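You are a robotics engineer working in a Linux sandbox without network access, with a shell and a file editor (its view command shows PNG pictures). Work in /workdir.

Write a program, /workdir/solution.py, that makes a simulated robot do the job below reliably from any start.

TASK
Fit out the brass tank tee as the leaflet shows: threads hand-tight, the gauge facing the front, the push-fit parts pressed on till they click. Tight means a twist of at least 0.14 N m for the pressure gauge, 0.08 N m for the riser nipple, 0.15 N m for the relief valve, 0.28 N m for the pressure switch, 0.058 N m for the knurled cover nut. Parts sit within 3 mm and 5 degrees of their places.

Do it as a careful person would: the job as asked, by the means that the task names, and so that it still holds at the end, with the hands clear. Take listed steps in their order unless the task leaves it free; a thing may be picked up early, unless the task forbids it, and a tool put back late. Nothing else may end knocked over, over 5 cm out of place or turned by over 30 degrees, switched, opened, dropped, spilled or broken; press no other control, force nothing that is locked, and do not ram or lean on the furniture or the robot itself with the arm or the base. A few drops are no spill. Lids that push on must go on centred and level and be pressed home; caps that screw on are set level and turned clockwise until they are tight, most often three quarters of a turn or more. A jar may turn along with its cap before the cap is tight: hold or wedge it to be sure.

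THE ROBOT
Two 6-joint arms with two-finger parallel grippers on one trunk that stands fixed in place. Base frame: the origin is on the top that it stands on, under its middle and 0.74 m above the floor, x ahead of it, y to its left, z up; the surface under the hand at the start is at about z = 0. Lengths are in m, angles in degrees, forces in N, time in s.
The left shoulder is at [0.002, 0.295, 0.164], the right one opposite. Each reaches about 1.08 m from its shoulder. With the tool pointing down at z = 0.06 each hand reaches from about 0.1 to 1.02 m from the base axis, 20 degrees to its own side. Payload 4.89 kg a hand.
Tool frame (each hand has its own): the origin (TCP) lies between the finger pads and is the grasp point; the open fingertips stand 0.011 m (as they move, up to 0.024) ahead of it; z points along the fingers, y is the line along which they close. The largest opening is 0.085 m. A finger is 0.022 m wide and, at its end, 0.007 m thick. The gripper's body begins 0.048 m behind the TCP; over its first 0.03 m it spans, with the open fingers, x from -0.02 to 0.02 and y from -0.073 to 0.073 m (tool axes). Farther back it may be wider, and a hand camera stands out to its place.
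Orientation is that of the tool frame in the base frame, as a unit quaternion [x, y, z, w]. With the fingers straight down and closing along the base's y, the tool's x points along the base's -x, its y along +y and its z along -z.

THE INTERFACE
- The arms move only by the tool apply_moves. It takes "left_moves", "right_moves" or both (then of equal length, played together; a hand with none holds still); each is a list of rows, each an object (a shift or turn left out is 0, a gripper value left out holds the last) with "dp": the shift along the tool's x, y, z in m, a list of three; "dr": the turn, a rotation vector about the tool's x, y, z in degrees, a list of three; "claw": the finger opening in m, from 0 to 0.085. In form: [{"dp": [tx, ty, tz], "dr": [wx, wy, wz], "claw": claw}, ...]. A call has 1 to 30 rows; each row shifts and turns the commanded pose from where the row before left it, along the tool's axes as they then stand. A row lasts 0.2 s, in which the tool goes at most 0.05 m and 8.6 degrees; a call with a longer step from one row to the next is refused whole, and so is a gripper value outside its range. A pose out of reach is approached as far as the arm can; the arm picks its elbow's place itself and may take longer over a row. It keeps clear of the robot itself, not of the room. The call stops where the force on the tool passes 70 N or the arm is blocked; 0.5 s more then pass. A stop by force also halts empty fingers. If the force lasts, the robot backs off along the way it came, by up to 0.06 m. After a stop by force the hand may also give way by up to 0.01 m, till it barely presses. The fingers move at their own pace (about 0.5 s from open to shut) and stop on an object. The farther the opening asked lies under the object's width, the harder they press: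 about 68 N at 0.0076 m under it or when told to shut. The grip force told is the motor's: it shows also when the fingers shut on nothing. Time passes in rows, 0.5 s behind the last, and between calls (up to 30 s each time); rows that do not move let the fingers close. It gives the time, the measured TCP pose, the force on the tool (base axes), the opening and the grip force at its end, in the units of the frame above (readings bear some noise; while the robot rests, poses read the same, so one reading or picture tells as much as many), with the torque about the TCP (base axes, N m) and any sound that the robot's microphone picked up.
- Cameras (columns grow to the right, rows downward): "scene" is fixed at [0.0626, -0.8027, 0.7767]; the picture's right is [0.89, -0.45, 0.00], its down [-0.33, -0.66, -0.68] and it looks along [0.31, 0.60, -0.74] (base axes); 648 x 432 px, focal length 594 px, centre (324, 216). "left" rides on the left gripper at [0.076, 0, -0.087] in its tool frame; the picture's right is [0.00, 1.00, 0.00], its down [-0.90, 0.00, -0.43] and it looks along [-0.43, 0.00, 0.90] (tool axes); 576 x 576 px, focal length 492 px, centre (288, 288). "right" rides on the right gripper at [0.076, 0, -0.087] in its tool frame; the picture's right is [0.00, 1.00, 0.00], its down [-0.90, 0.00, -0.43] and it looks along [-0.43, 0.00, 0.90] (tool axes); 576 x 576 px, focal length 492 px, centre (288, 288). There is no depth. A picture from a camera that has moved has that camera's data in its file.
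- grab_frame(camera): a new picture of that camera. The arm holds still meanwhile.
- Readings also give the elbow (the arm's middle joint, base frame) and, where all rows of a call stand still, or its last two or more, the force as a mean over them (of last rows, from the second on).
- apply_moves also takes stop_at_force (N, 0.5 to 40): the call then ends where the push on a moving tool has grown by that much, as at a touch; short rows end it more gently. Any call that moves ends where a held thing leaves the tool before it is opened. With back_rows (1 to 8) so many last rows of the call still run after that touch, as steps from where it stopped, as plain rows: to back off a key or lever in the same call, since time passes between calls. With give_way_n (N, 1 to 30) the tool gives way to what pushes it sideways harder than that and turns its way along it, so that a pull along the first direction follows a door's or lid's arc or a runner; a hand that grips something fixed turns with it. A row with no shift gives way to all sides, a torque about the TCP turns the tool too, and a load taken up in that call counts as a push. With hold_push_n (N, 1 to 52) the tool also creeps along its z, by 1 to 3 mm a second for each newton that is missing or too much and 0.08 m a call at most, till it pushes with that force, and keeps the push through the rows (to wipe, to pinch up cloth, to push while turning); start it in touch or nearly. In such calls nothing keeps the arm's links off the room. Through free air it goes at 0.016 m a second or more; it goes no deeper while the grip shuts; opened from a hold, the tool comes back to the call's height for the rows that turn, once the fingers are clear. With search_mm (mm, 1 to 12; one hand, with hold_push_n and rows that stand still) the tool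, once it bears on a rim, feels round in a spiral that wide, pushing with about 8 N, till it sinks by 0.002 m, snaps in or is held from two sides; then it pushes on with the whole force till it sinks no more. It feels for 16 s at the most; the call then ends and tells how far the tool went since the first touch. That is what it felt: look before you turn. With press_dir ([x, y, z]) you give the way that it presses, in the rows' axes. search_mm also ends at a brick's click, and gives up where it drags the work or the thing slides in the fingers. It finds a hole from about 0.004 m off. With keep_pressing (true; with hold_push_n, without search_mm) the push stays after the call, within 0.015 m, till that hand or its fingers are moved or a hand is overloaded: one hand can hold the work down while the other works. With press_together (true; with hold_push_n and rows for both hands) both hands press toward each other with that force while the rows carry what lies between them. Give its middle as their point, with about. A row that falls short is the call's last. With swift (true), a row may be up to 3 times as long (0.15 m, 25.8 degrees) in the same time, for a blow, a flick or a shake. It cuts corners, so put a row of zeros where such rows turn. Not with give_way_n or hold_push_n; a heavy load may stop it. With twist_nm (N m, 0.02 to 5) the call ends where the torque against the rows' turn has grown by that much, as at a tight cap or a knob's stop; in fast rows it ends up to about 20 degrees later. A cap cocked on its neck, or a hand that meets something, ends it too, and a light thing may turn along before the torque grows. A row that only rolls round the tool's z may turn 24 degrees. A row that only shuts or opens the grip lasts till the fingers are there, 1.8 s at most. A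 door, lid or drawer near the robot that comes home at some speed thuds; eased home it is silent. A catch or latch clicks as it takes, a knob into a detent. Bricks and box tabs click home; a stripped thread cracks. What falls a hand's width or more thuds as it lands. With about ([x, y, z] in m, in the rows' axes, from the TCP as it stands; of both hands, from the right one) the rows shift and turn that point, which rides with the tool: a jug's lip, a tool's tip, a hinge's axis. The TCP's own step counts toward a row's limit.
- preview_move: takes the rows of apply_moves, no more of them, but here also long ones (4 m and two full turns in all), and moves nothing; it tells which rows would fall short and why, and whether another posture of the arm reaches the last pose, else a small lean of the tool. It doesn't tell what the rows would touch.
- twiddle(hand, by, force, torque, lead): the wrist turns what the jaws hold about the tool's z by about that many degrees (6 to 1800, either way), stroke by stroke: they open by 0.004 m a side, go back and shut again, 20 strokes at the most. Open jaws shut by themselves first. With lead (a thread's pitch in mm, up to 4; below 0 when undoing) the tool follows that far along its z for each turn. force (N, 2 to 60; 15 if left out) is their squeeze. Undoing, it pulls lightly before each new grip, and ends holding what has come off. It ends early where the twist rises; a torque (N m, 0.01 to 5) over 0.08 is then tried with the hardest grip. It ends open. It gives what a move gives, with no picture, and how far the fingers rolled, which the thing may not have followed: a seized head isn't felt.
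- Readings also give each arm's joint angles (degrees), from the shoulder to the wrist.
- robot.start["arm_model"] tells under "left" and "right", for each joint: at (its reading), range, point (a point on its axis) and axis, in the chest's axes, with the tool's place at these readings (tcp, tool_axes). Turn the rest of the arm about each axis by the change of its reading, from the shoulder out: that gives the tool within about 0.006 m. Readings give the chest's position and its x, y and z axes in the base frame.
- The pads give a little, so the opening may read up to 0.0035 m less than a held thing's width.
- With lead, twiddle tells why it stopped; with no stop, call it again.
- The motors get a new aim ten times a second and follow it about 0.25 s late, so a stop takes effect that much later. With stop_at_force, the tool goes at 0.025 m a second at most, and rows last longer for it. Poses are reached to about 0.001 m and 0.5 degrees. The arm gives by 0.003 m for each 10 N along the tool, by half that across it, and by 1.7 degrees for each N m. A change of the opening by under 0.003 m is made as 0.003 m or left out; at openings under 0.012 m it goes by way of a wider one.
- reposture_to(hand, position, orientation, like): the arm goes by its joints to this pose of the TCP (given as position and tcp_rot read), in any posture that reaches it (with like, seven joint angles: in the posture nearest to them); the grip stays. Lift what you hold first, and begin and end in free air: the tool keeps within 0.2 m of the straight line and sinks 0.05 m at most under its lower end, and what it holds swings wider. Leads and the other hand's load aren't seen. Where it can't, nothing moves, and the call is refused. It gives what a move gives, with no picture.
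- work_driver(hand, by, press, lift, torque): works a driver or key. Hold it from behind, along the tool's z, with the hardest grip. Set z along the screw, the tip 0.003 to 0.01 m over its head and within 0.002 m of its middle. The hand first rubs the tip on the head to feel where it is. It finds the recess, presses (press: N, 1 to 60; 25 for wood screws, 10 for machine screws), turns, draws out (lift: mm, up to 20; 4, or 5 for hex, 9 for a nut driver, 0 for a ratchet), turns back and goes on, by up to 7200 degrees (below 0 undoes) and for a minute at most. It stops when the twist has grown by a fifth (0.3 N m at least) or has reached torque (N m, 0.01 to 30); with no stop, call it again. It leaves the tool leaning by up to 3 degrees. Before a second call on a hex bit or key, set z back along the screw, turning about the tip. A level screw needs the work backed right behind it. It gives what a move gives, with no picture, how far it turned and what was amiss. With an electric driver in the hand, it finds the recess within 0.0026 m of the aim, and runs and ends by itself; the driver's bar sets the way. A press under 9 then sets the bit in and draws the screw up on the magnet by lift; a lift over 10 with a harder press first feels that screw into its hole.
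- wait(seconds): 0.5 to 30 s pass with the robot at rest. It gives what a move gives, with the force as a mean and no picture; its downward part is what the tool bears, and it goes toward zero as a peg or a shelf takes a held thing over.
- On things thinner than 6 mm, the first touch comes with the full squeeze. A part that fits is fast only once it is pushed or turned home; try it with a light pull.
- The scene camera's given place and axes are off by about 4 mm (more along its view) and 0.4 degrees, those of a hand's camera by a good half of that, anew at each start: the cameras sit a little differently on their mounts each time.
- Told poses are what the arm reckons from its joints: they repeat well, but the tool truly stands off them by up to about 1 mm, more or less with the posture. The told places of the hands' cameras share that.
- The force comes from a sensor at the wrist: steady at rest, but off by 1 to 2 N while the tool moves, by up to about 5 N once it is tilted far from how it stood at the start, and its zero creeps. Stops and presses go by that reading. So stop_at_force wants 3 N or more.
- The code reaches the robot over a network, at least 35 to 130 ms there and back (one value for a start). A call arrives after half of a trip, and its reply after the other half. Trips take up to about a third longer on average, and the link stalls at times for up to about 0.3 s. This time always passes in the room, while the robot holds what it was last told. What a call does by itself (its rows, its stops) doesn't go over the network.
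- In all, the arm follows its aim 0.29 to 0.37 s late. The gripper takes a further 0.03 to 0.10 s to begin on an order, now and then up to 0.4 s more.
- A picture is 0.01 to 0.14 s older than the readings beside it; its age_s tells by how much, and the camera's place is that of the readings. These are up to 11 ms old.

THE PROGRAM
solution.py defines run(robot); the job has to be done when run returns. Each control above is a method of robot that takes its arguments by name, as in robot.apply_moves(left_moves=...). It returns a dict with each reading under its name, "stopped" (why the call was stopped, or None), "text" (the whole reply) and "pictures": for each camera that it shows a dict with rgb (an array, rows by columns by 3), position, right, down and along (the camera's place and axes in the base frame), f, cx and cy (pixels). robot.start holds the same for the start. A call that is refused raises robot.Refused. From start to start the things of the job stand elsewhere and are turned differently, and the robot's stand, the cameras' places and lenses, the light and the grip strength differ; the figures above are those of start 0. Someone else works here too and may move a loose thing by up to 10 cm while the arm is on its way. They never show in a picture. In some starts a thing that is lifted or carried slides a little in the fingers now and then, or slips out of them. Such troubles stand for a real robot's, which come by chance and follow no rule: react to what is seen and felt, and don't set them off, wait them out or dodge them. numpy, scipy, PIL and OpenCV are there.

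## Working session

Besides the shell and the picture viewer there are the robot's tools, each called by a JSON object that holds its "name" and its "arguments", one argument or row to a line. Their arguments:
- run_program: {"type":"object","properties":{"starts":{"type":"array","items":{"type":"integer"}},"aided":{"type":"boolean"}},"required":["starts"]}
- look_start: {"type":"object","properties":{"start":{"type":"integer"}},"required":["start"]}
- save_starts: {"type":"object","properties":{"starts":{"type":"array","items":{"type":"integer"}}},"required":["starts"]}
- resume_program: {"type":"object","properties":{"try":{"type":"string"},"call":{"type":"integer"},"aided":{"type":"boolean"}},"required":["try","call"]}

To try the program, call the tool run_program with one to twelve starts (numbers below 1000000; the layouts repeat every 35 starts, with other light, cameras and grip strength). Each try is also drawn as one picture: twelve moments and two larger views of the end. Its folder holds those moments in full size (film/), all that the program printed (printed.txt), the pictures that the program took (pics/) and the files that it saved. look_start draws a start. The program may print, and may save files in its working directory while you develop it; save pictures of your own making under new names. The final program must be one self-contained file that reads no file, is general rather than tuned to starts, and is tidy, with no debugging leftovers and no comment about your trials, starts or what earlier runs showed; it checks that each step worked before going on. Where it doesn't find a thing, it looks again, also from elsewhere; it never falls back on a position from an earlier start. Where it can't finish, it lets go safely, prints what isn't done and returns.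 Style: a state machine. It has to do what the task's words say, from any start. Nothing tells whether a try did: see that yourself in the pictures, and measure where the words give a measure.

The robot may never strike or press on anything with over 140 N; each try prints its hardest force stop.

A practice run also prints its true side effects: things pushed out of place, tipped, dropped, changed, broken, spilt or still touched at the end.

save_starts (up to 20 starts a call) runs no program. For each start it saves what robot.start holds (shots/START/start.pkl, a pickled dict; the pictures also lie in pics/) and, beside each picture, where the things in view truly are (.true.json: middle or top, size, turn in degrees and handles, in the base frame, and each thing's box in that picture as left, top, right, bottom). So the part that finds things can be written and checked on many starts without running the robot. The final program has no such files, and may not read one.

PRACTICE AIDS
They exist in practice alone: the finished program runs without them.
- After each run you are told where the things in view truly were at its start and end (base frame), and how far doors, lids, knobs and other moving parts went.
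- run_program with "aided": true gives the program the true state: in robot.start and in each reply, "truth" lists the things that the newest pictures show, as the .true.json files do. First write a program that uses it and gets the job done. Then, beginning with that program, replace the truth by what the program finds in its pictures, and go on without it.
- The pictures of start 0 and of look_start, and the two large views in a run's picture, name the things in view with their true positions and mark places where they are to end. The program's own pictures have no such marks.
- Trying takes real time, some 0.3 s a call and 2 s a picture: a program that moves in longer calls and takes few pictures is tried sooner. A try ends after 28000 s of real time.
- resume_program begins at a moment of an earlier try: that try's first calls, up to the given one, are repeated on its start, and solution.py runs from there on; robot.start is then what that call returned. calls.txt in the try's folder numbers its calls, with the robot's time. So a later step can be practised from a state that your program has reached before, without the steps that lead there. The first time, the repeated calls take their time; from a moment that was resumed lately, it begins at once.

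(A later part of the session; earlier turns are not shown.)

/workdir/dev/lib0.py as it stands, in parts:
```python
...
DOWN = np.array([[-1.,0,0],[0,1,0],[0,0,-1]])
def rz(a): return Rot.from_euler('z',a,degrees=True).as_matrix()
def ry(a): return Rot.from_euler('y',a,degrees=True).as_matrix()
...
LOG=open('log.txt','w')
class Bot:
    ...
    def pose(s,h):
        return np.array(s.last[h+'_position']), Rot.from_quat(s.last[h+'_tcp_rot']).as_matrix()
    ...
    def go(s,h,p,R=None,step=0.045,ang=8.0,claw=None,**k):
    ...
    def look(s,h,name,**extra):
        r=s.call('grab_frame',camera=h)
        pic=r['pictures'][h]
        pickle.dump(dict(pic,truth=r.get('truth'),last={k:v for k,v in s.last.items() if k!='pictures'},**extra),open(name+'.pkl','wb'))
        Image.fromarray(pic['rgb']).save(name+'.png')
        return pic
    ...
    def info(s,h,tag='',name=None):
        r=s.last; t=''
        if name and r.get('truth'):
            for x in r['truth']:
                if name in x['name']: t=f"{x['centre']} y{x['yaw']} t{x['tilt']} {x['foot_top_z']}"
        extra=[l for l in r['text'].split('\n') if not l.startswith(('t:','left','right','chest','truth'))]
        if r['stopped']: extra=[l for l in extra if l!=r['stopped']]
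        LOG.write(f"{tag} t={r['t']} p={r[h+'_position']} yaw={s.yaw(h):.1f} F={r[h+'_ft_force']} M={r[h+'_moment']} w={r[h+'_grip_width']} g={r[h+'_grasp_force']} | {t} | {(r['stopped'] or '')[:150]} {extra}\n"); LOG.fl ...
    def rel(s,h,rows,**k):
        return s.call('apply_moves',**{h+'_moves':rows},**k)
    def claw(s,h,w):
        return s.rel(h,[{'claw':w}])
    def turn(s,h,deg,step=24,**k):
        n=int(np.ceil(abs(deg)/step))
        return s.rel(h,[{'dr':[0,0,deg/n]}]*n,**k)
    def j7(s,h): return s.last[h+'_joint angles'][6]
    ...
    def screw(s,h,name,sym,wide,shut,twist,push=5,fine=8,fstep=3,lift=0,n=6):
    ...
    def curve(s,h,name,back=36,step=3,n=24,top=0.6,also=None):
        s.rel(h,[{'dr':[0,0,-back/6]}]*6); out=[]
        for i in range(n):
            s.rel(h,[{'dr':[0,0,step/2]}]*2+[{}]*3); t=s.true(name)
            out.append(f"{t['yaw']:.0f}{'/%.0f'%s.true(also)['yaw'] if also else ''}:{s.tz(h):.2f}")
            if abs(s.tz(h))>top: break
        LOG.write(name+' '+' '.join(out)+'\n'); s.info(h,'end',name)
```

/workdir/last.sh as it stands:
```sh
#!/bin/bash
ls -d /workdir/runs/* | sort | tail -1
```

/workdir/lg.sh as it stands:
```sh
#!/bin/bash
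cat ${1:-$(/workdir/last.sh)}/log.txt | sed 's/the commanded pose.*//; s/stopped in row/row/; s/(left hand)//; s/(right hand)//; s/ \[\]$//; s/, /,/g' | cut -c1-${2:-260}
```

{"name": "run_program", "arguments": {
  "starts": [0,1,35],
  "aided": true
}}

```text
start 0: the program ran to its end; ended at 170 s after 82 calls; force stops 0; side effects: none; picture: runs/011_start0/film.png
truly, at the start (base frame, m): switch cover middle [0.445, -0.39, 0.026], turned 22.0 degrees; pressure gauge middle [0.266, 0.09, 0.067], turned -90.0 degrees; relief valve middle [0.423, 0.09, 0.067], turned -90.0 degrees; riser nipple middle [0.346, 0.09, 0.057], turned -90.0 degrees; pressure switch middle [0.296, -0.49, 0.064], turned -90.0 degrees; knurled cover nut middle [0.497, -0.492, 0.008], turned -83.0 degrees; push-fit ball valve middle [0.42, 0.299, 0.019], turned 95.0 degrees; blue pipe stub middle [0.411, -0.49, 0.061], turned -90.0 degrees; leaflet middle [0.635, -0.249, 0.133], turned -95.0 degrees
truly, at the end (base frame, m): switch cover middle [0.445, -0.39, 0.026], turned 22.0 degrees; pressure gauge middle [0.316, -0.075, 0.11], turned -155.0 degrees; relief valve middle [0.313, -0.245, 0.109], turned -90.0 degrees; riser nipple middle [0.346, 0.09, 0.057], turned -90.0 degrees; pressure switch middle [0.296, -0.49, 0.064], turned -90.0 degrees; knurled cover nut middle [0.497, -0.492, 0.008], turned -83.0 degrees; push-fit ball valve middle [0.42, 0.299, 0.019], turned 95.0 degrees; blue pipe stub middle [0.411, -0.49, 0.061], turned -90.0 degrees; leaflet middle [0.635, -0.249, 0.133], turned -95.0 degrees
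short left [ 0.317 -0.245  0.28 ] [ 0.3149 -0.245   0.2814] None

start 1: the program ran to its end; ended at 161 s after 81 calls; force stops 0; side effects: none; picture: runs/011_start1/film.png
truly, at the start (base frame, m): switch cover middle [0.368, -0.483, 0.026], turned -74.0 degrees; pressure gauge middle [0.266, 0.24, 0.067], turned -90.0 degrees; relief valve middle [0.423, 0.24, 0.067], turned -90.0 degrees; riser nipple middle [0.346, 0.24, 0.057], turned -90.0 degrees; pressure switch middle [0.296, -0.34, 0.064], turned -90.0 degrees; knurled cover nut middle [0.438, -0.264, 0.008], turned -61.0 degrees; push-fit ball valve middle [0.547, 0.218, 0.019], turned -117.0 degrees; blue pipe stub middle [0.411, -0.34, 0.061], turned -90.0 degrees; push-fit end cap middle [0.422, 0.009, 0.016], turned 33.0 degrees; leaflet middle [0.578, -0.143, 0.133], turned -92.0 degrees
truly, at the end (base frame, m): switch cover middle [0.368, -0.483, 0.026], turned -74.0 degrees; relief valve middle [0.313, -0.095, 0.109], turned -91.0 degrees; pressure switch middle [0.296, -0.34, 0.064], turned -90.0 degrees; knurled cover nut middle [0.438, -0.264, 0.008], turned -61.0 degrees; push-fit ball valve middle [0.547, 0.218, 0.019], turned -117.0 degrees; blue pipe stub middle [0.411, -0.34, 0.061], turned -90.0 degrees; push-fit end cap middle [0.422, 0.009, 0.016], turned 33.0 degrees; leaflet middle [0.578, -0.143, 0.133], turned -92.0 degrees

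start 35: the program ran to its end; ended at 182 s after 87 calls; force stops 0; side effects: none; picture: runs/011_start35/film.png
truly, at the start (base frame, m): switch cover middle [0.445, -0.39, 0.026], turned 22.0 degrees; pressure gauge middle [0.266, 0.09, 0.067], turned -90.0 degrees; relief valve middle [0.423, 0.09, 0.067], turned -90.0 degrees; riser nipple middle [0.346, 0.09, 0.057], turned -90.0 degrees; pressure switch middle [0.296, -0.49, 0.064], turned -90.0 degrees; knurled cover nut middle [0.497, -0.492, 0.008], turned -83.0 degrees; push-fit ball valve middle [0.42, 0.299, 0.019], turned 95.0 degrees; blue pipe stub middle [0.411, -0.49, 0.061], turned -90.0 degrees; push-fit end cap middle [0.136, -0.108, 0.016], turned 101.0 degrees; leaflet middle [0.635, -0.249, 0.133], turned -95.0 degrees
truly, at the end (base frame, m): switch cover middle [0.445, -0.39, 0.026], turned 22.0 degrees; pressure gauge middle [0.316, -0.074, 0.11], turned 2.0 degrees; relief valve middle [0.313, -0.245, 0.109], turned -90.0 degrees; riser nipple middle [0.346, 0.09, 0.057], turned -90.0 degrees; pressure switch middle [0.296, -0.49, 0.064], turned -90.0 degrees; knurled cover nut middle [0.497, -0.492, 0.008], turned -83.0 degrees; blue pipe stub middle [0.411, -0.49, 0.061], turned -90.0 degrees; push-fit end cap middle [0.136, -0.108, 0.016], turned 101.0 degrees; leaflet middle [0.635, -0.249, 0.133], turned -95.0 degrees
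```

```bash
cd /workdir; for d in $(ls -d runs/* | tail -3); do echo $d; ./lg.sh $d 400 | sed 's/ t=[0-9.]*//; s/ g=[0-9.]*//' | grep -vE "^(shut|up|stroke|end)"; grep stroke $d/log.txt | grep row | cut -c1-20; done
```

```text
runs/011_start0
touch p=[0.3162,-0.0753,0.1381] yaw=40.2 F=[-3.5,-1.1,-1.3] M=[-0.06,0.04,0.03] w=0.0228 | [0.317,-0.075,0.115] y-140.0 t0 [0.077,0.153] | row 6 : the force on the tool changed by as much as was asked; 
gauge -131:0.09 -134:0.12 -137:0.15 -140:0.17 -143:0.20 -146:0.24 -149:0.27 -151:0.26 -155:0.27 -155:1.49
touch p=[0.3181,-0.2445,0.1601] yaw=-0.1 F=[-0.1,0.0,-2.2] M=[-0.07,-0.08,0.04] w=0.0248 | [0.313,-0.245,0.115] y-90.0 t0 [0.077,0.152] | row 6 : the force on the tool changed by as much as was asked; 
relief -62:0.06 -65:0.08 -68:0.09 -71:0.16 -74:0.16 -77:0.17 -80:0.19 -83:0.22 -86:0.27 -88:0.27 -90:0.82
stroke5 tot=1079 t=6
stroke3 tot=1061 t=1
runs/011_start1
touch p=[0.3167,0.0753,0.1364] yaw=39.7 F=[0.4,0.0,0.4] M=[-0.01,-0.01,0.01] w=0.0227 | [0.316,0.075,0.114] y-140.0 t0 [0.076,0.152] | row 7 : the force on the tool changed by as much as was asked; 
gauge -116:0.06 -118:0.07 -121:0.11 -124:0.13 -127:0.16 -130:0.19 -133:0.23 -136:0.25 -139:0.26 -140:0.96
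touch p=[0.3175,-0.0953,0.156] yaw=-0.3 F=[0.3,-0.6,-2.5] M=[-0.03,-0.01,-0.01] w=0.025 | [0.313,-0.095,0.115] y-91.0 t0 [0.077,0.152] | row 8 : the force on the tool changed by as much as was asked; 
relief -66:0.05 -69:0.11 -72:0.12 -75:0.16 -78:0.19 -81:0.22 -83:0.24 -87:0.26 -89:0.27 -91:0.95
stroke5 tot=1064 t=6
stroke3 tot=1065 t=1
runs/011_start35
touch p=[0.3179,-0.0753,0.141] yaw=39.9 F=[-0.3,1.0,0.2] M=[-0.12,-0.04,-0.01] w=0.0229 | [0.318,-0.075,0.118] y-140.0 t1 [0.08,0.156] | row 5 : the force on the tool changed by as much as was asked; 
gauge 25:0.07 22:0.10 19:0.14 16:0.17 13:0.19 11:0.21 7:0.24 5:0.24 2:0.57 2:1.41
touch p=[0.317,-0.2449,0.1573] yaw=-0.2 F=[0.5,0.1,-2.3] M=[-0.03,0.04,0.01] w=0.0249 | [0.313,-0.245,0.115] y-90.0 t0 [0.077,0.152] | row 7 : the force on the tool changed by as much as was asked; 
relief -67:0.08 -70:0.12 -73:0.14 -76:0.16 -79:0.20 -82:0.24 -85:0.28 -88:0.27 -90:0.39 -90:0.40 -90:0.50 -90:0.70
stroke6 tot=1283 t=7
stroke3 tot=1067 t=1
```

```bash
cd /workdir; cat >> dev/lib0.py <<'E'
    def exact(s,h,p,R,tol=0.0003,n=4,**k):
        es=[]
        for i in range(n):
            s.go(h,p,R,**k); q,Q=s.pose(h); e=q-p; a=Rot.from_matrix(R.T@Q).as_rotvec(degrees=True); es.append((np.round(e*1000,1).tolist(),round(np.linalg.norm(a),2)))
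            if np.linalg.norm(e[:2])<tol: break
        LOG.write(f'exact {es}\n')
E
cat > dev/e7.py <<'E'
def run(robot):
    b=Bot(robot); h='left'
    g=[x for x in robot.start['truth'] if 'relief' in x['name']][0]['centre']
    o=np.array([round((g[0]-0.423)/0.05)*0.05,round((g[1]-0.09)/0.05)*0.05,0]); P=lambda *a:np.array(a)+o
    b.go('right',[0.45,-0.45,0.37],DOWN)
    b.go(h,[0.35,0.2,0.37],DOWN)
    R=rz(90)@DOWN
    b.exact(h,P(0.2668,0.09,0.2),R,claw=0.05)
    b.exact(h,P(0.2668,0.09,0.09),R); b.claw(h,0.0); b.info(h,'shut','gauge')
    b.go(h,P(0.2668,0.09,0.17),R); R=rz(50)@DOWN
    b.exact(h,P(0.3168,-0.075,0.17),R); b.look(h,'g1')
    b.exact(h,P(0.3168,-0.075,0.145),R)
    b.go(h,P(0.3168,-0.075,0.12),R,step=0.002,stop_at_force=4); b.info(h,'touch','gauge')
    b.rel(h,[{}]*4,hold_push_n=6); b.info(h,'push','gauge')
    b.turn(h,-40,8,hold_push_n=6); b.info(h,'rev','gauge')
    b.screw(h,'gauge',180,0.07,0,0.12,fine=0,n=9); b.curve(h,'gauge',12)
    b.claw(h,0.04)
    p,R=b.pose(h); b.go(h,[p[0],p[1],0.26],R); b.turn(h,b.j7(h)-30)
E
cat dev/lib0.py dev/e7.py > solution.py
```

```text
(no output)
```

{"name": "run_program", "arguments": {
  "starts": [0,35,2],
  "aided": true
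}}

```text
start 0: the program ran to its end; ended at 105 s after 57 calls; force stops 0; side effects: none; picture: runs/012_start0/film.png
truly, at the start (base frame, m): switch cover middle [0.445, -0.39, 0.026], turned 22.0 degrees; pressure gauge middle [0.266, 0.09, 0.067], turned -90.0 degrees; relief valve middle [0.423, 0.09, 0.067], turned -90.0 degrees; riser nipple middle [0.346, 0.09, 0.057], turned -90.0 degrees; pressure switch middle [0.296, -0.49, 0.064], turned -90.0 degrees; knurled cover nut middle [0.497, -0.492, 0.008], turned -83.0 degrees; push-fit ball valve middle [0.42, 0.299, 0.019], turned 95.0 degrees; blue pipe stub middle [0.411, -0.49, 0.061], turned -90.0 degrees; leaflet middle [0.635, -0.249, 0.133], turned -95.0 degrees
truly, at the end (base frame, m): switch cover middle [0.445, -0.39, 0.026], turned 22.0 degrees; pressure gauge middle [0.316, -0.075, 0.11], turned -130.0 degrees; relief valve middle [0.423, 0.09, 0.067], turned -90.0 degrees; riser nipple middle [0.346, 0.09, 0.057], turned -90.0 degrees; pressure switch middle [0.296, -0.49, 0.064], turned -90.0 degrees; knurled cover nut middle [0.497, -0.492, 0.008], turned -83.0 degrees; push-fit ball valve middle [0.42, 0.299, 0.019], turned 95.0 degrees; blue pipe stub middle [0.411, -0.49, 0.061], turned -90.0 degrees; leaflet middle [0.635, -0.249, 0.133], turned -95.0 degrees

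start 35: the program ran to its end; ended at 104 s after 59 calls; force stops 0; side effects: none; picture: runs/012_start35/film.png
truly, at the start (base frame, m): switch cover middle [0.445, -0.39, 0.026], turned 22.0 degrees; pressure gauge middle [0.266, 0.09, 0.067], turned -90.0 degrees; relief valve middle [0.423, 0.09, 0.067], turned -90.0 degrees; riser nipple middle [0.346, 0.09, 0.057], turned -90.0 degrees; pressure switch middle [0.296, -0.49, 0.064], turned -90.0 degrees; knurled cover nut middle [0.497, -0.492, 0.008], turned -83.0 degrees; push-fit ball valve middle [0.42, 0.299, 0.019], turned 95.0 degrees; blue pipe stub middle [0.411, -0.49, 0.061], turned -90.0 degrees; push-fit end cap middle [0.136, -0.108, 0.016], turned 101.0 degrees; leaflet middle [0.635, -0.249, 0.133], turned -95.0 degrees
truly, at the end (base frame, m): switch cover middle [0.445, -0.39, 0.026], turned 22.0 degrees; pressure gauge middle [0.316, -0.075, 0.11], turned -130.0 degrees; relief valve middle [0.423, 0.09, 0.067], turned -90.0 degrees; riser nipple middle [0.346, 0.09, 0.057], turned -90.0 degrees; pressure switch middle [0.296, -0.49, 0.064], turned -90.0 degrees; knurled cover nut middle [0.497, -0.492, 0.008], turned -83.0 degrees; push-fit ball valve middle [0.42, 0.299, 0.019], turned 95.0 degrees; blue pipe stub middle [0.411, -0.49, 0.061], turned -90.0 degrees; push-fit end cap middle [0.136, -0.108, 0.016], turned 101.0 degrees; leaflet middle [0.635, -0.249, 0.133], turned -95.0 degrees

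start 2: the program ran to its end; ended at 104 s after 56 calls; force stops 0; side effects: none; picture: runs/012_start2/film.png
truly, at the start (base frame, m): pressure gauge middle [0.217, 0.19, 0.067], turned -90.0 degrees; relief valve middle [0.373, 0.19, 0.067], turned -90.0 degrees; riser nipple middle [0.296, 0.19, 0.057], turned -90.0 degrees; pressure switch middle [0.246, -0.39, 0.064], turned -90.0 degrees; knurled cover nut middle [0.34, -0.52, 0.008], turned 102.0 degrees; push-fit ball valve middle [0.121, 0.037, 0.019], turned 169.0 degrees; blue pipe stub middle [0.361, -0.39, 0.061], turned -90.0 degrees; push-fit end cap middle [0.291, 0.308, 0.016], turned -51.0 degrees; leaflet middle [0.601, -0.069, 0.133], turned -74.0 degrees
truly, at the end (base frame, m): switch cover middle [0.042, -0.16, 0.026], turned 55.0 degrees; pressure gauge middle [0.266, 0.025, 0.11], turned -130.0 degrees; relief valve middle [0.373, 0.19, 0.067], turned -90.0 degrees; riser nipple middle [0.296, 0.19, 0.057], turned -90.0 degrees; pressure switch middle [0.246, -0.39, 0.064], turned -90.0 degrees; knurled cover nut middle [0.34, -0.52, 0.008], turned 102.0 degrees; push-fit ball valve middle [0.121, 0.037, 0.019], turned 169.0 degrees; blue pipe stub middle [0.361, -0.39, 0.061], turned -90.0 degrees; push-fit end cap middle [0.291, 0.308, 0.016], turned -51.0 degrees; leaflet middle [0.601, -0.069, 0.133], turned -74.0 degrees
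```

```bash
cd /workdir; for d in $(ls -dt runs/* | head -3); do echo $d; ./lg.sh $d 200 | sed 's/ t=[0-9.]*//; s/ g=[0-9.]*//' | grep -vE "^(up|stroke|end)"; grep stroke $d/log.txt | grep row | cut -c1-20; done
```

```text
runs/012_start0
exact [([-0.5,0.6,0.0],np.float64(0.41)),([0.1,0.2,-0.2],np.float64(0.28))]
exact [([-0.3,-0.5,0.4],np.float64(0.54)),([-0.4,-0.5,0.2],np.float64(0.46)),([0.0,0.3,-0.7],np.float64(0.28)),([0.1,0.4,0.2],np.float64(0.44))]
shut p=[0.2669,0.0904,0.0902] yaw=90.2 F=[-0.1,-0.1,0.1] M=[0.07,-0.01,0.02] w=0.0228 | [0.267,0.09,0.067] y-90.0 t0 [0.029,0.105] | 
exact [([0.4,-0.6,-0.5],np.float64(0.36)),([1.2,0.5,0.2],np.float64(0.3)),([-0.5,0.0,-0.2],np.float64(0.3)),([-0.2,-0.2,0.6],np.float64(0.45))]
exact [([-0.3,0.2,0.0],np.float64(0.37)),([0.6,0.1,-0.1],np.float64(0.23)),([-0.3,0.6,-0.5],np.float64(0.23)),([0.1,-1.0,0.3],np.float64(0.37))]
touch p=[0.3165,-0.0751,0.1369] yaw=50.1 F=[-0.4,0.7,0.6] M=[-0.01,0.01,0.0] w=0.0228 | [0.316,-0.075,0.114] y-130.0 t0 [0.076,0.152] | row 6 : the force on the tool changed by as much a
push p=[0.3165,-0.0751,0.1369] yaw=50.1 F=[-3.3,2.2,3.3] M=[0.14,0.2,0.03] w=0.0228 | [0.316,-0.075,0.114] y-130.0 t0 [0.076,0.152] | 
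rev p=[0.3158,-0.0759,0.1353] yaw=81.8 F=[-1.6,2.4,1.9] M=[0.17,0.05,-4.52] w=0.0375 | [0.316,-0.075,0.114] y-127.0 t0 [0.076,0.152] | 
gauge -106:0.08 -109:0.11 -112:0.16 -115:0.19 -118:0.21 -121:0.23 -124:0.26 -127:0.24 -130:0.23 -130:1.49
stroke5 tot=1098 t=8
runs/012_start2
exact [([-0.5,0.6,0.3],np.float64(0.49)),([0.2,-0.6,0.5],np.float64(0.26)),([-0.6,0.4,-0.4],np.float64(0.26)),([0.5,0.2,0.6],np.float64(0.26))]
exact [([-0.9,-0.2,-0.6],np.float64(0.26)),([0.4,-0.2,0.6],np.float64(0.32)),([0.3,-0.3,-0.3],np.float64(0.11)),([0.3,0.6,-0.5],np.float64(0.11))]
shut p=[0.217,0.1906,0.0896] yaw=90.0 F=[-0.2,-0.1,0.4] M=[0.03,0.03,0.02] w=0.0228 | [0.217,0.19,0.067] y-90.0 t0 [0.029,0.105] | 
exact [([-0.1,-0.9,0.0],np.float64(0.2)),([-0.1,0.7,0.0],np.float64(0.15)),([-0.6,-0.4,0.2],np.float64(0.23)),([0.6,0.5,-0.1],np.float64(0.43))]
exact [([0.1,-0.1,0.3],np.float64(0.46))]
touch p=[0.2675,0.0251,0.1368] yaw=49.9 F=[0.4,0.0,0.2] M=[-0.01,-0.1,0.02] w=0.0228 | [0.266,0.025,0.114] y-130.0 t0 [0.076,0.152] | row 7 : the force on the tool changed by as much as 
push p=[0.2675,0.0251,0.1367] yaw=49.9 F=[-1.1,1.1,5.6] M=[0.03,-0.07,0.02] w=0.0228 | [0.266,0.025,0.114] y-130.0 t0 [0.076,0.152] | 
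rev p=[0.2662,0.0235,0.135] yaw=82.1 F=[1.9,-2.6,1.6] M=[0.01,0.06,-4.27] w=0.038 | [0.266,0.025,0.114] y-127.0 t0 [0.076,0.152] | 
gauge -105:0.07 -108:0.10 -111:0.14 -114:0.14 -117:0.18 -120:0.22 -123:0.22 -126:0.24 -129:0.25 -130:0.89
stroke5 tot=1096 t=8
runs/012_start35
exact [([-0.8,1.4,-0.3],np.float64(0.51)),([0.3,-0.6,0.2],np.float64(0.3)),([0.3,0.7,0.0],np.float64(0.4)),([-0.2,0.0,0.0],np.float64(0.48))]
exact [([-0.5,0.3,0.2],np.float64(0.24)),([0.0,-0.6,0.1],np.float64(0.24)),([0.8,0.4,0.3],np.float64(0.38)),([-0.7,0.1,-0.8],np.float64(0.48))]
shut p=[0.2661,0.0901,0.0892] yaw=90.4 F=[-0.5,0.2,-0.2] M=[-0.01,0.02,0.02] w=0.0229 | [0.266,0.09,0.067] y-90.0 t0 [0.029,0.105] | 
exact [([0.5,-0.3,-0.9],np.float64(0.24)),([0.5,-0.2,0.4],np.float64(0.33)),([-0.1,0.7,0.1],np.float64(0.24)),([-0.1,-0.9,-0.2],np.float64(0.52))]
exact [([-0.5,0.4,-0.2],np.float64(0.35)),([0.3,-0.6,0.6],np.float64(0.26)),([0.2,0.9,-0.6],np.float64(0.62)),([-0.1,-0.4,0.2],np.float64(0.37))]
touch p=[0.3165,-0.0751,0.1365] yaw=50.1 F=[-0.1,0.9,0.8] M=[-0.12,-0.03,0.01] w=0.0229 | [0.316,-0.075,0.114] y-130.0 t0 [0.076,0.152] | row 7 : the force on the tool changed by as much
push p=[0.3165,-0.0751,0.1364] yaw=50.1 F=[-1.5,2.0,5.0] M=[-0.19,-0.17,0.01] w=0.0229 | [0.316,-0.075,0.114] y-130.0 t0 [0.076,0.152] | 
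rev p=[0.3163,-0.0756,0.1344] yaw=84.5 F=[0.1,0.5,2.0] M=[-0.04,-0.04,-3.36] w=0.04 | [0.316,-0.075,0.114] y-127.0 t0 [0.076,0.152] | 
gauge -107:0.06 -110:0.10 -113:0.15 -116:0.16 -119:0.19 -121:0.20 -124:0.23 -127:0.23 -130:0.48 -130:1.42
stroke5 tot=1101 t=8
```

```bash
cd /workdir; tail -1 runs/010_start0/calls.txt; cat > dev/e8.py <<'E'
def run(robot):
    b=Bot(robot); h='right'
    b.claw(h,0.07); p,R=b.pose(h); b.go(h,[p[0],p[1],0.32],R); b.turn(h,-b.j7(h))
    R=rz(22)@DOWN
    b.go(h,[0.42,-0.39,0.3],R,claw=0.072); b.go(h,[0.445,-0.39,0.15],R); b.look(h,'c00')
    b.go(h,[0.445,-0.39,0.045],R); b.claw(h,0.0); b.info(h,'shut','cover'); b.look(h,'c0')
    b.go(h,[0.445,-0.39,0.15],R); b.go(h,[0.40,-0.39,0.33],R); R=rz(43)@DOWN
    b.go(h,[0.3165,-0.160,0.32],R); b.look(h,'c1'); b.go(h,[0.3165,-0.160,0.26],R); b.look(h,'c2')
    b.go(h,[0.3165,-0.160,0.22],R,step=0.002,stop_at_force=5); b.info(h,'touch','switch cover')
    b.rel(h,[{}]*5,hold_push_n=8); b.info(h,'push','switch cover')
    b.claw(h,0.075); p,R=b.pose(h); b.go(h,[p[0],p[1],0.33],R); b.look(h,'c3'); b.info(h,'left','switch cover')
    R=rz(90)@DOWN
    b.go(h,[0.40,-0.49,0.33],R,claw=0.04); b.go(h,[0.497,-0.492,0.15],R); b.look(h,'n00')
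    b.go(h,[0.497,-0.492,0.027],R); b.claw(h,0.0); b.info(h,'shut','nut'); b.look(h,'n0')
    b.go(h,[0.497,-0.492,0.2],R); b.go(h,[0.40,-0.49,0.33],R)
    b.go(h,[0.3165,-0.160,0.33],R); b.go(h,[0.3165,-0.160,0.287],R);  b.look(h,'n1')
    b.go(h,[0.3165,-0.160,0.26],R,step=0.002,stop_at_force=4); b.info(h,'touch','nut')
    b.rel(h,[{}]*5,hold_push_n=5); b.info(h,'push','nut')
    b.screw(h,'nut',60,0.03,0,0.09,fine=0,n=9); b.curve(h,'nut',36,top=0.5)
    b.claw(h,0.04); p,R=b.pose(h); b.go(h,[p[0],p[1],0.35],R); b.turn(h,-b.j7(h)); b.go(h,[0.4,-0.5,0.33],DOWN)
    h='left'; a=rz(5)@np.array([-1.,0,0]); c=np.array([0.4216,0.2906,0.017])
    R=rz(5)@ry(-45)@DOWN; g=c+a*0.03+[0,0,0.007]
    b.go(h,[0.38,0.29,0.2],rz(5)@DOWN,claw=0.055); b.go(h,g-R[:,2]*0.08,R); b.look(h,'v00'); b.go(h,g,R); b.claw(h,0); b.info(h,'shut','ball'); b.look(h,'v0')
    b.go(h,g+[0,0,0.13],R); T=rz(5)@ry(90)@rz(-5); R2=T@R; g2=np.array([0.42,0.29,0.041])+T@(g-c)
    b.go(h,g2+[0,0,0.06],R2); b.look(h,'v1'); b.info(h,'turned','ball'); b.go(h,g2+[0,0,0.01],R2)
    b.go(h,g2-[0,0,0.01],R2,step=0.002,stop_at_force=4); b.info(h,'down','ball'); b.claw(h,0.055)
    b.go(h,g2-R2[:,2]*0.08,R2); b.go(h,[0.42,0.29,0.17],DOWN); b.look(h,'v2'); b.info(h,'stands','ball')
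E
cat dev/lib0.py dev/e8.py > solution.py
```

```text
205 363.1 s apply_moves
```

```bash
cd /workdir; ls; ls dev runs; cat dev/lib0.py; cat dev/e8.py
```

```text
dev
last.sh
lg.sh
pics
runs
shots
solution.py
start0
viz
dev:
ba.py
cal0.pkl
circ.py
e1.py
e2.py
e3.py
e4.py
e5.py
e6.py
e7.py
e8.py
lib0.py
meas.py
mont.py
tab.py

runs:
002_start1
004_start0
005_start0
006_start0
007_start0
008_start0
009_start0
010_start0
011_start0
011_start1
011_start35
012_start0
012_start2
012_start35
import numpy as np, pickle, json
from scipy.spatial.transform import Rotation as Rot
from PIL import Image
np.set_printoptions(precision=4, suppress=True, linewidth=160)
DOWN = np.array([[-1.,0,0],[0,1,0],[0,0,-1]])
def rz(a): return Rot.from_euler('z',a,degrees=True).as_matrix()
def ry(a): return Rot.from_euler('y',a,degrees=True).as_matrix()
def rx(a): return Rot.from_euler('x',a,degrees=True).as_matrix()
CAM_P=np.array([0.076,0,-0.087]); CAM_A=np.array([-0.4312,0,0.9023])
LOG=open('log.txt','w')
class Bot:
    def __init__(s, robot):
        s.r=robot; s.last=robot.start; s.n=0
    def pose(s,h):
        return np.array(s.last[h+'_position']), Rot.from_quat(s.last[h+'_tcp_rot']).as_matrix()
    def call(s,name,**k):
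        r=getattr(s.r,name)(**k)
        if 'left_position' in r: s.last=r
        return r
    def rows(s,h,way,step=0.045,ang=8.0,claw=None):
        p,R=s.pose(h); out=[]
        for q,Q in way:
            q=np.array(q,float); Q=R if Q is None else Q
            w=Rot.from_matrix(R.T@Q).as_rotvec(degrees=True)
            n=max(1,int(np.ceil(max(np.linalg.norm(q-p)/step,np.linalg.norm(w)/ang))))
            d=(q-p)/n; dR=Rot.from_rotvec(w/n,degrees=True).as_matrix()
            for i in range(n):
                row={'dp':(R.T@d).tolist(),'dr':(w/n).tolist()}
                if claw is not None: row['claw']=claw
                out.append(row); R=R@dR
            p=q
        return out
    def go(s,h,p,R=None,step=0.045,ang=8.0,claw=None,**k):
        rows=s.rows(h,[(p,R)],step,ang,claw)
        for i in range(0,len(rows),30):
            r=s.call('apply_moves',**{h+'_moves':rows[i:i+30]},**k)
            if r['stopped']: break
        q,Q=s.pose(h)
        e=np.linalg.norm(q-p)
        if e>0.002 and not k: print('short',h,p,q,r['stopped'])
        return r
    def look(s,h,name,**extra):
        r=s.call('grab_frame',camera=h)
        pic=r['pictures'][h]
        pickle.dump(dict(pic,truth=r.get('truth'),last={k:v for k,v in s.last.items() if k!='pictures'},**extra),open(name+'.pkl','wb'))
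        Image.fromarray(pic['rgb']).save(name+'.png')
        return pic
    def aim(s,h,target,R,dist):
        c=np.array(target)-dist*(R@CAM_A)
        return s.go(h,c-R@CAM_P,R)
    def yaw(s,h):
        p,R=s.pose(h); return np.degrees(np.arctan2(-R[1,0],-R[0,0]))
    def info(s,h,tag='',name=None):
        r=s.last; t=''
        if name and r.get('truth'):
            for x in r['truth']:
                if name in x['name']: t=f"{x['centre']} y{x['yaw']} t{x['tilt']} {x['foot_top_z']}"
        extra=[l for l in r['text'].split('\n') if not l.startswith(('t:','left','right','chest','truth'))]
        if r['stopped']: extra=[l for l in extra if l!=r['stopped']]
        LOG.write(f"{tag} t={r['t']} p={r[h+'_position']} yaw={s.yaw(h):.1f} F={r[h+'_ft_force']} M={r[h+'_moment']} w={r[h+'_grip_width']} g={r[h+'_grasp_force']} | {t} | {(r['stopped'] or '')[:150]} {extra}\n"); LOG.flush()
    def rel(s,h,rows,**k):
        return s.call('apply_moves',**{h+'_moves':rows},**k)
    def claw(s,h,w):
        return s.rel(h,[{'claw':w}])
    def turn(s,h,deg,step=24,**k):
        n=int(np.ceil(abs(deg)/step))
        return s.rel(h,[{'dr':[0,0,deg/n]}]*n,**k)
    def j7(s,h): return s.last[h+'_joint angles'][6]
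    def room(s,h):
        for l in s.last['text'].split('\n'):
            if l.startswith(h+' joints allow'): return json.loads(l.split(': ')[1])
    def tz(s,h):
        return s.last[h+'_moment'][2]
    def screw(s,h,name,sym,wide,shut,twist,push=5,fine=8,fstep=3,lift=0,n=6):
        sg=-1 if h=='left' else 1
        tot=0
        for k in range(n):
            fwd=168-sg*s.j7(h)
            y0=s.j7(h)
            r=s.turn(h,fwd,12,hold_push_n=push,twist_nm=twist); tot+=sg*(s.j7(h)-y0); s.info(h,f'stroke{k} tot={tot:.0f}',name)
            if r['stopped']: break
            s.claw(h,wide); back=(int((sg*s.j7(h)+168)/sym))*sym
            
            if lift: s.rel(h,[{'dp':[0,0,-lift]}])
            s.turn(h,-back)
            if lift: s.rel(h,[{'dp':[0,0,lift]}])
            s.claw(h,shut)
        for i in range(fine):
            s.rel(h,[{'dr':[0,0,fstep/2]}]*2+[{}]*5); s.info(h,'fine',name)
            if abs(s.tz(h))>0.7: break
    def true(s,name):
        for x in s.last.get('truth') or []:
            if name in x['name']: return x
    def curve(s,h,name,back=36,step=3,n=24,top=0.6,also=None):
        s.rel(h,[{'dr':[0,0,-back/6]}]*6); out=[]
        for i in range(n):
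            s.rel(h,[{'dr':[0,0,step/2]}]*2+[{}]*3); t=s.true(name)
            out.append(f"{t['yaw']:.0f}{'/%.0f'%s.true(also)['yaw'] if also else ''}:{s.tz(h):.2f}")
            if abs(s.tz(h))>top: break
        LOG.write(name+' '+' '.join(out)+'\n'); s.info(h,'end',name)
    def exact(s,h,p,R,tol=0.0003,n=4,**k):
        es=[]
        for i in range(n):
            s.go(h,p,R,**k); q,Q=s.pose(h); e=q-p; a=Rot.from_matrix(R.T@Q).as_rotvec(degrees=True); es.append((np.round(e*1000,1).tolist(),round(np.linalg.norm(a),2)))
            if np.linalg.norm(e[:2])<tol: break
        LOG.write(f'exact {es}\n')
def run(robot):
    b=Bot(robot); h='right'
    b.claw(h,0.07); p,R=b.pose(h); b.go(h,[p[0],p[1],0.32],R); b.turn(h,-b.j7(h))
    R=rz(22)@DOWN
    b.go(h,[0.42,-0.39,0.3],R,claw=0.072); b.go(h,[0.445,-0.39,0.15],R); b.look(h,'c00')
    b.go(h,[0.445,-0.39,0.045],R); b.claw(h,0.0); b.info(h,'shut','cover'); b.look(h,'c0')
    b.go(h,[0.445,-0.39,0.15],R); b.go(h,[0.40,-0.39,0.33],R); R=rz(43)@DOWN
    b.go(h,[0.3165,-0.160,0.32],R); b.look(h,'c1'); b.go(h,[0.3165,-0.160,0.26],R); b.look(h,'c2')
    b.go(h,[0.3165,-0.160,0.22],R,step=0.002,stop_at_force=5); b.info(h,'touch','switch cover')
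    b.rel(h,[{}]*5,hold_push_n=8); b.info(h,'push','switch cover')
    b.claw(h,0.075); p,R=b.pose(h); b.go(h,[p[0],p[1],0.33],R); b.look(h,'c3'); b.info(h,'left','switch cover')
    R=rz(90)@DOWN
    b.go(h,[0.40,-0.49,0.33],R,claw=0.04); b.go(h,[0.497,-0.492,0.15],R); b.look(h,'n00')
    b.go(h,[0.497,-0.492,0.027],R); b.claw(h,0.0); b.info(h,'shut','nut'); b.look(h,'n0')
    b.go(h,[0.497,-0.492,0.2],R); b.go(h,[0.40,-0.49,0.33],R)
    b.go(h,[0.3165,-0.160,0.33],R); b.go(h,[0.3165,-0.160,0.287],R);  b.look(h,'n1')
    b.go(h,[0.3165,-0.160,0.26],R,step=0.002,stop_at_force=4); b.info(h,'touch','nut')
    b.rel(h,[{}]*5,hold_push_n=5); b.info(h,'push','nut')
    b.screw(h,'nut',60,0.03,0,0.09,fine=0,n=9); b.curve(h,'nut',36,top=0.5)
    b.claw(h,0.04); p,R=b.pose(h); b.go(h,[p[0],p[1],0.35],R); b.turn(h,-b.j7(h)); b.go(h,[0.4,-0.5,0.33],DOWN)
    h='left'; a=rz(5)@np.array([-1.,0,0]); c=np.array([0.4216,0.2906,0.017])
    R=rz(5)@ry(-45)@DOWN; g=c+a*0.03+[0,0,0.007]
    b.go(h,[0.38,0.29,0.2],rz(5)@DOWN,claw=0.055); b.go(h,g-R[:,2]*0.08,R); b.look(h,'v00'); b.go(h,g,R); b.claw(h,0); b.info(h,'shut','ball'); b.look(h,'v0')
    b.go(h,g+[0,0,0.13],R); T=rz(5)@ry(90)@rz(-5); R2=T@R; g2=np.array([0.42,0.29,0.041])+T@(g-c)
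    b.go(h,g2+[0,0,0.06],R2); b.look(h,'v1'); b.info(h,'turned','ball'); b.go(h,g2+[0,0,0.01],R2)
    b.go(h,g2-[0,0,0.01],R2,step=0.002,stop_at_force=4); b.info(h,'down','ball'); b.claw(h,0.055)
    b.go(h,g2-R2[:,2]*0.08,R2); b.go(h,[0.42,0.29,0.17],DOWN); b.look(h,'v2'); b.info(h,'stands','ball')
```

{"name": "resume_program", "arguments": {
  "try": "010_start0",
  "call": 205,
  "aided": true
}}

```text
start 0: the program ran to its end; ended at 496 s after 82 calls; force stops 0; side effects: none; picture: runs/013_start0/film.png
truly, at the start (base frame, m): switch cover middle [0.445, -0.39, 0.026], turned 22.0 degrees; pressure gauge middle [0.266, 0.09, 0.067], turned -90.0 degrees; relief valve middle [0.423, 0.09, 0.067], turned -90.0 degrees; riser nipple middle [0.346, 0.09, 0.057], turned -90.0 degrees; pressure switch middle [0.296, -0.49, 0.064], turned -90.0 degrees; knurled cover nut middle [0.497, -0.492, 0.008], turned -83.0 degrees; push-fit ball valve middle [0.42, 0.299, 0.019], turned 95.0 degrees; blue pipe stub middle [0.411, -0.49, 0.061], turned -90.0 degrees; leaflet middle [0.635, -0.249, 0.133], turned -95.0 degrees
truly, at the end (base frame, m): switch cover middle [0.32, -0.153, 0.232], turned 60.0 degrees; pressure gauge middle [0.317, -0.075, 0.11], turned -91.0 degrees; relief valve middle [0.005, -0.109, 0.014], turned -43.0 degrees; riser nipple middle [0.316, -0.16, 0.122], turned -81.0 degrees; pressure switch middle [0.316, -0.16, 0.208], turned -143.0 degrees; knurled cover nut middle [0.479, -0.575, 0.008], turned -80.0 degrees; push-fit ball valve middle [0.421, 0.317, 0.019], turned 93.0 degrees; blue pipe stub middle [0.411, -0.49, 0.061], turned -90.0 degrees; leaflet middle [0.635, -0.249, 0.133], turned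 -95.0 degrees
short right [np.float64(0.3161), np.float64(-0.1605), 0.32] [ 0.3208 -0.1708  0.319 ] None
short right [np.float64(0.3163), np.float64(-0.1598), 0.33] [ 0.317  -0.1602  0.3264] None
short left [0.3354 0.2831 0.0806] [0.3509 0.2861 0.1238] None
short left [0.3917 0.288  0.024 ] [0.3519 0.2855 0.1223] None
short left [0.3917 0.288  0.154 ] [0.353  0.2859 0.1233] None
```

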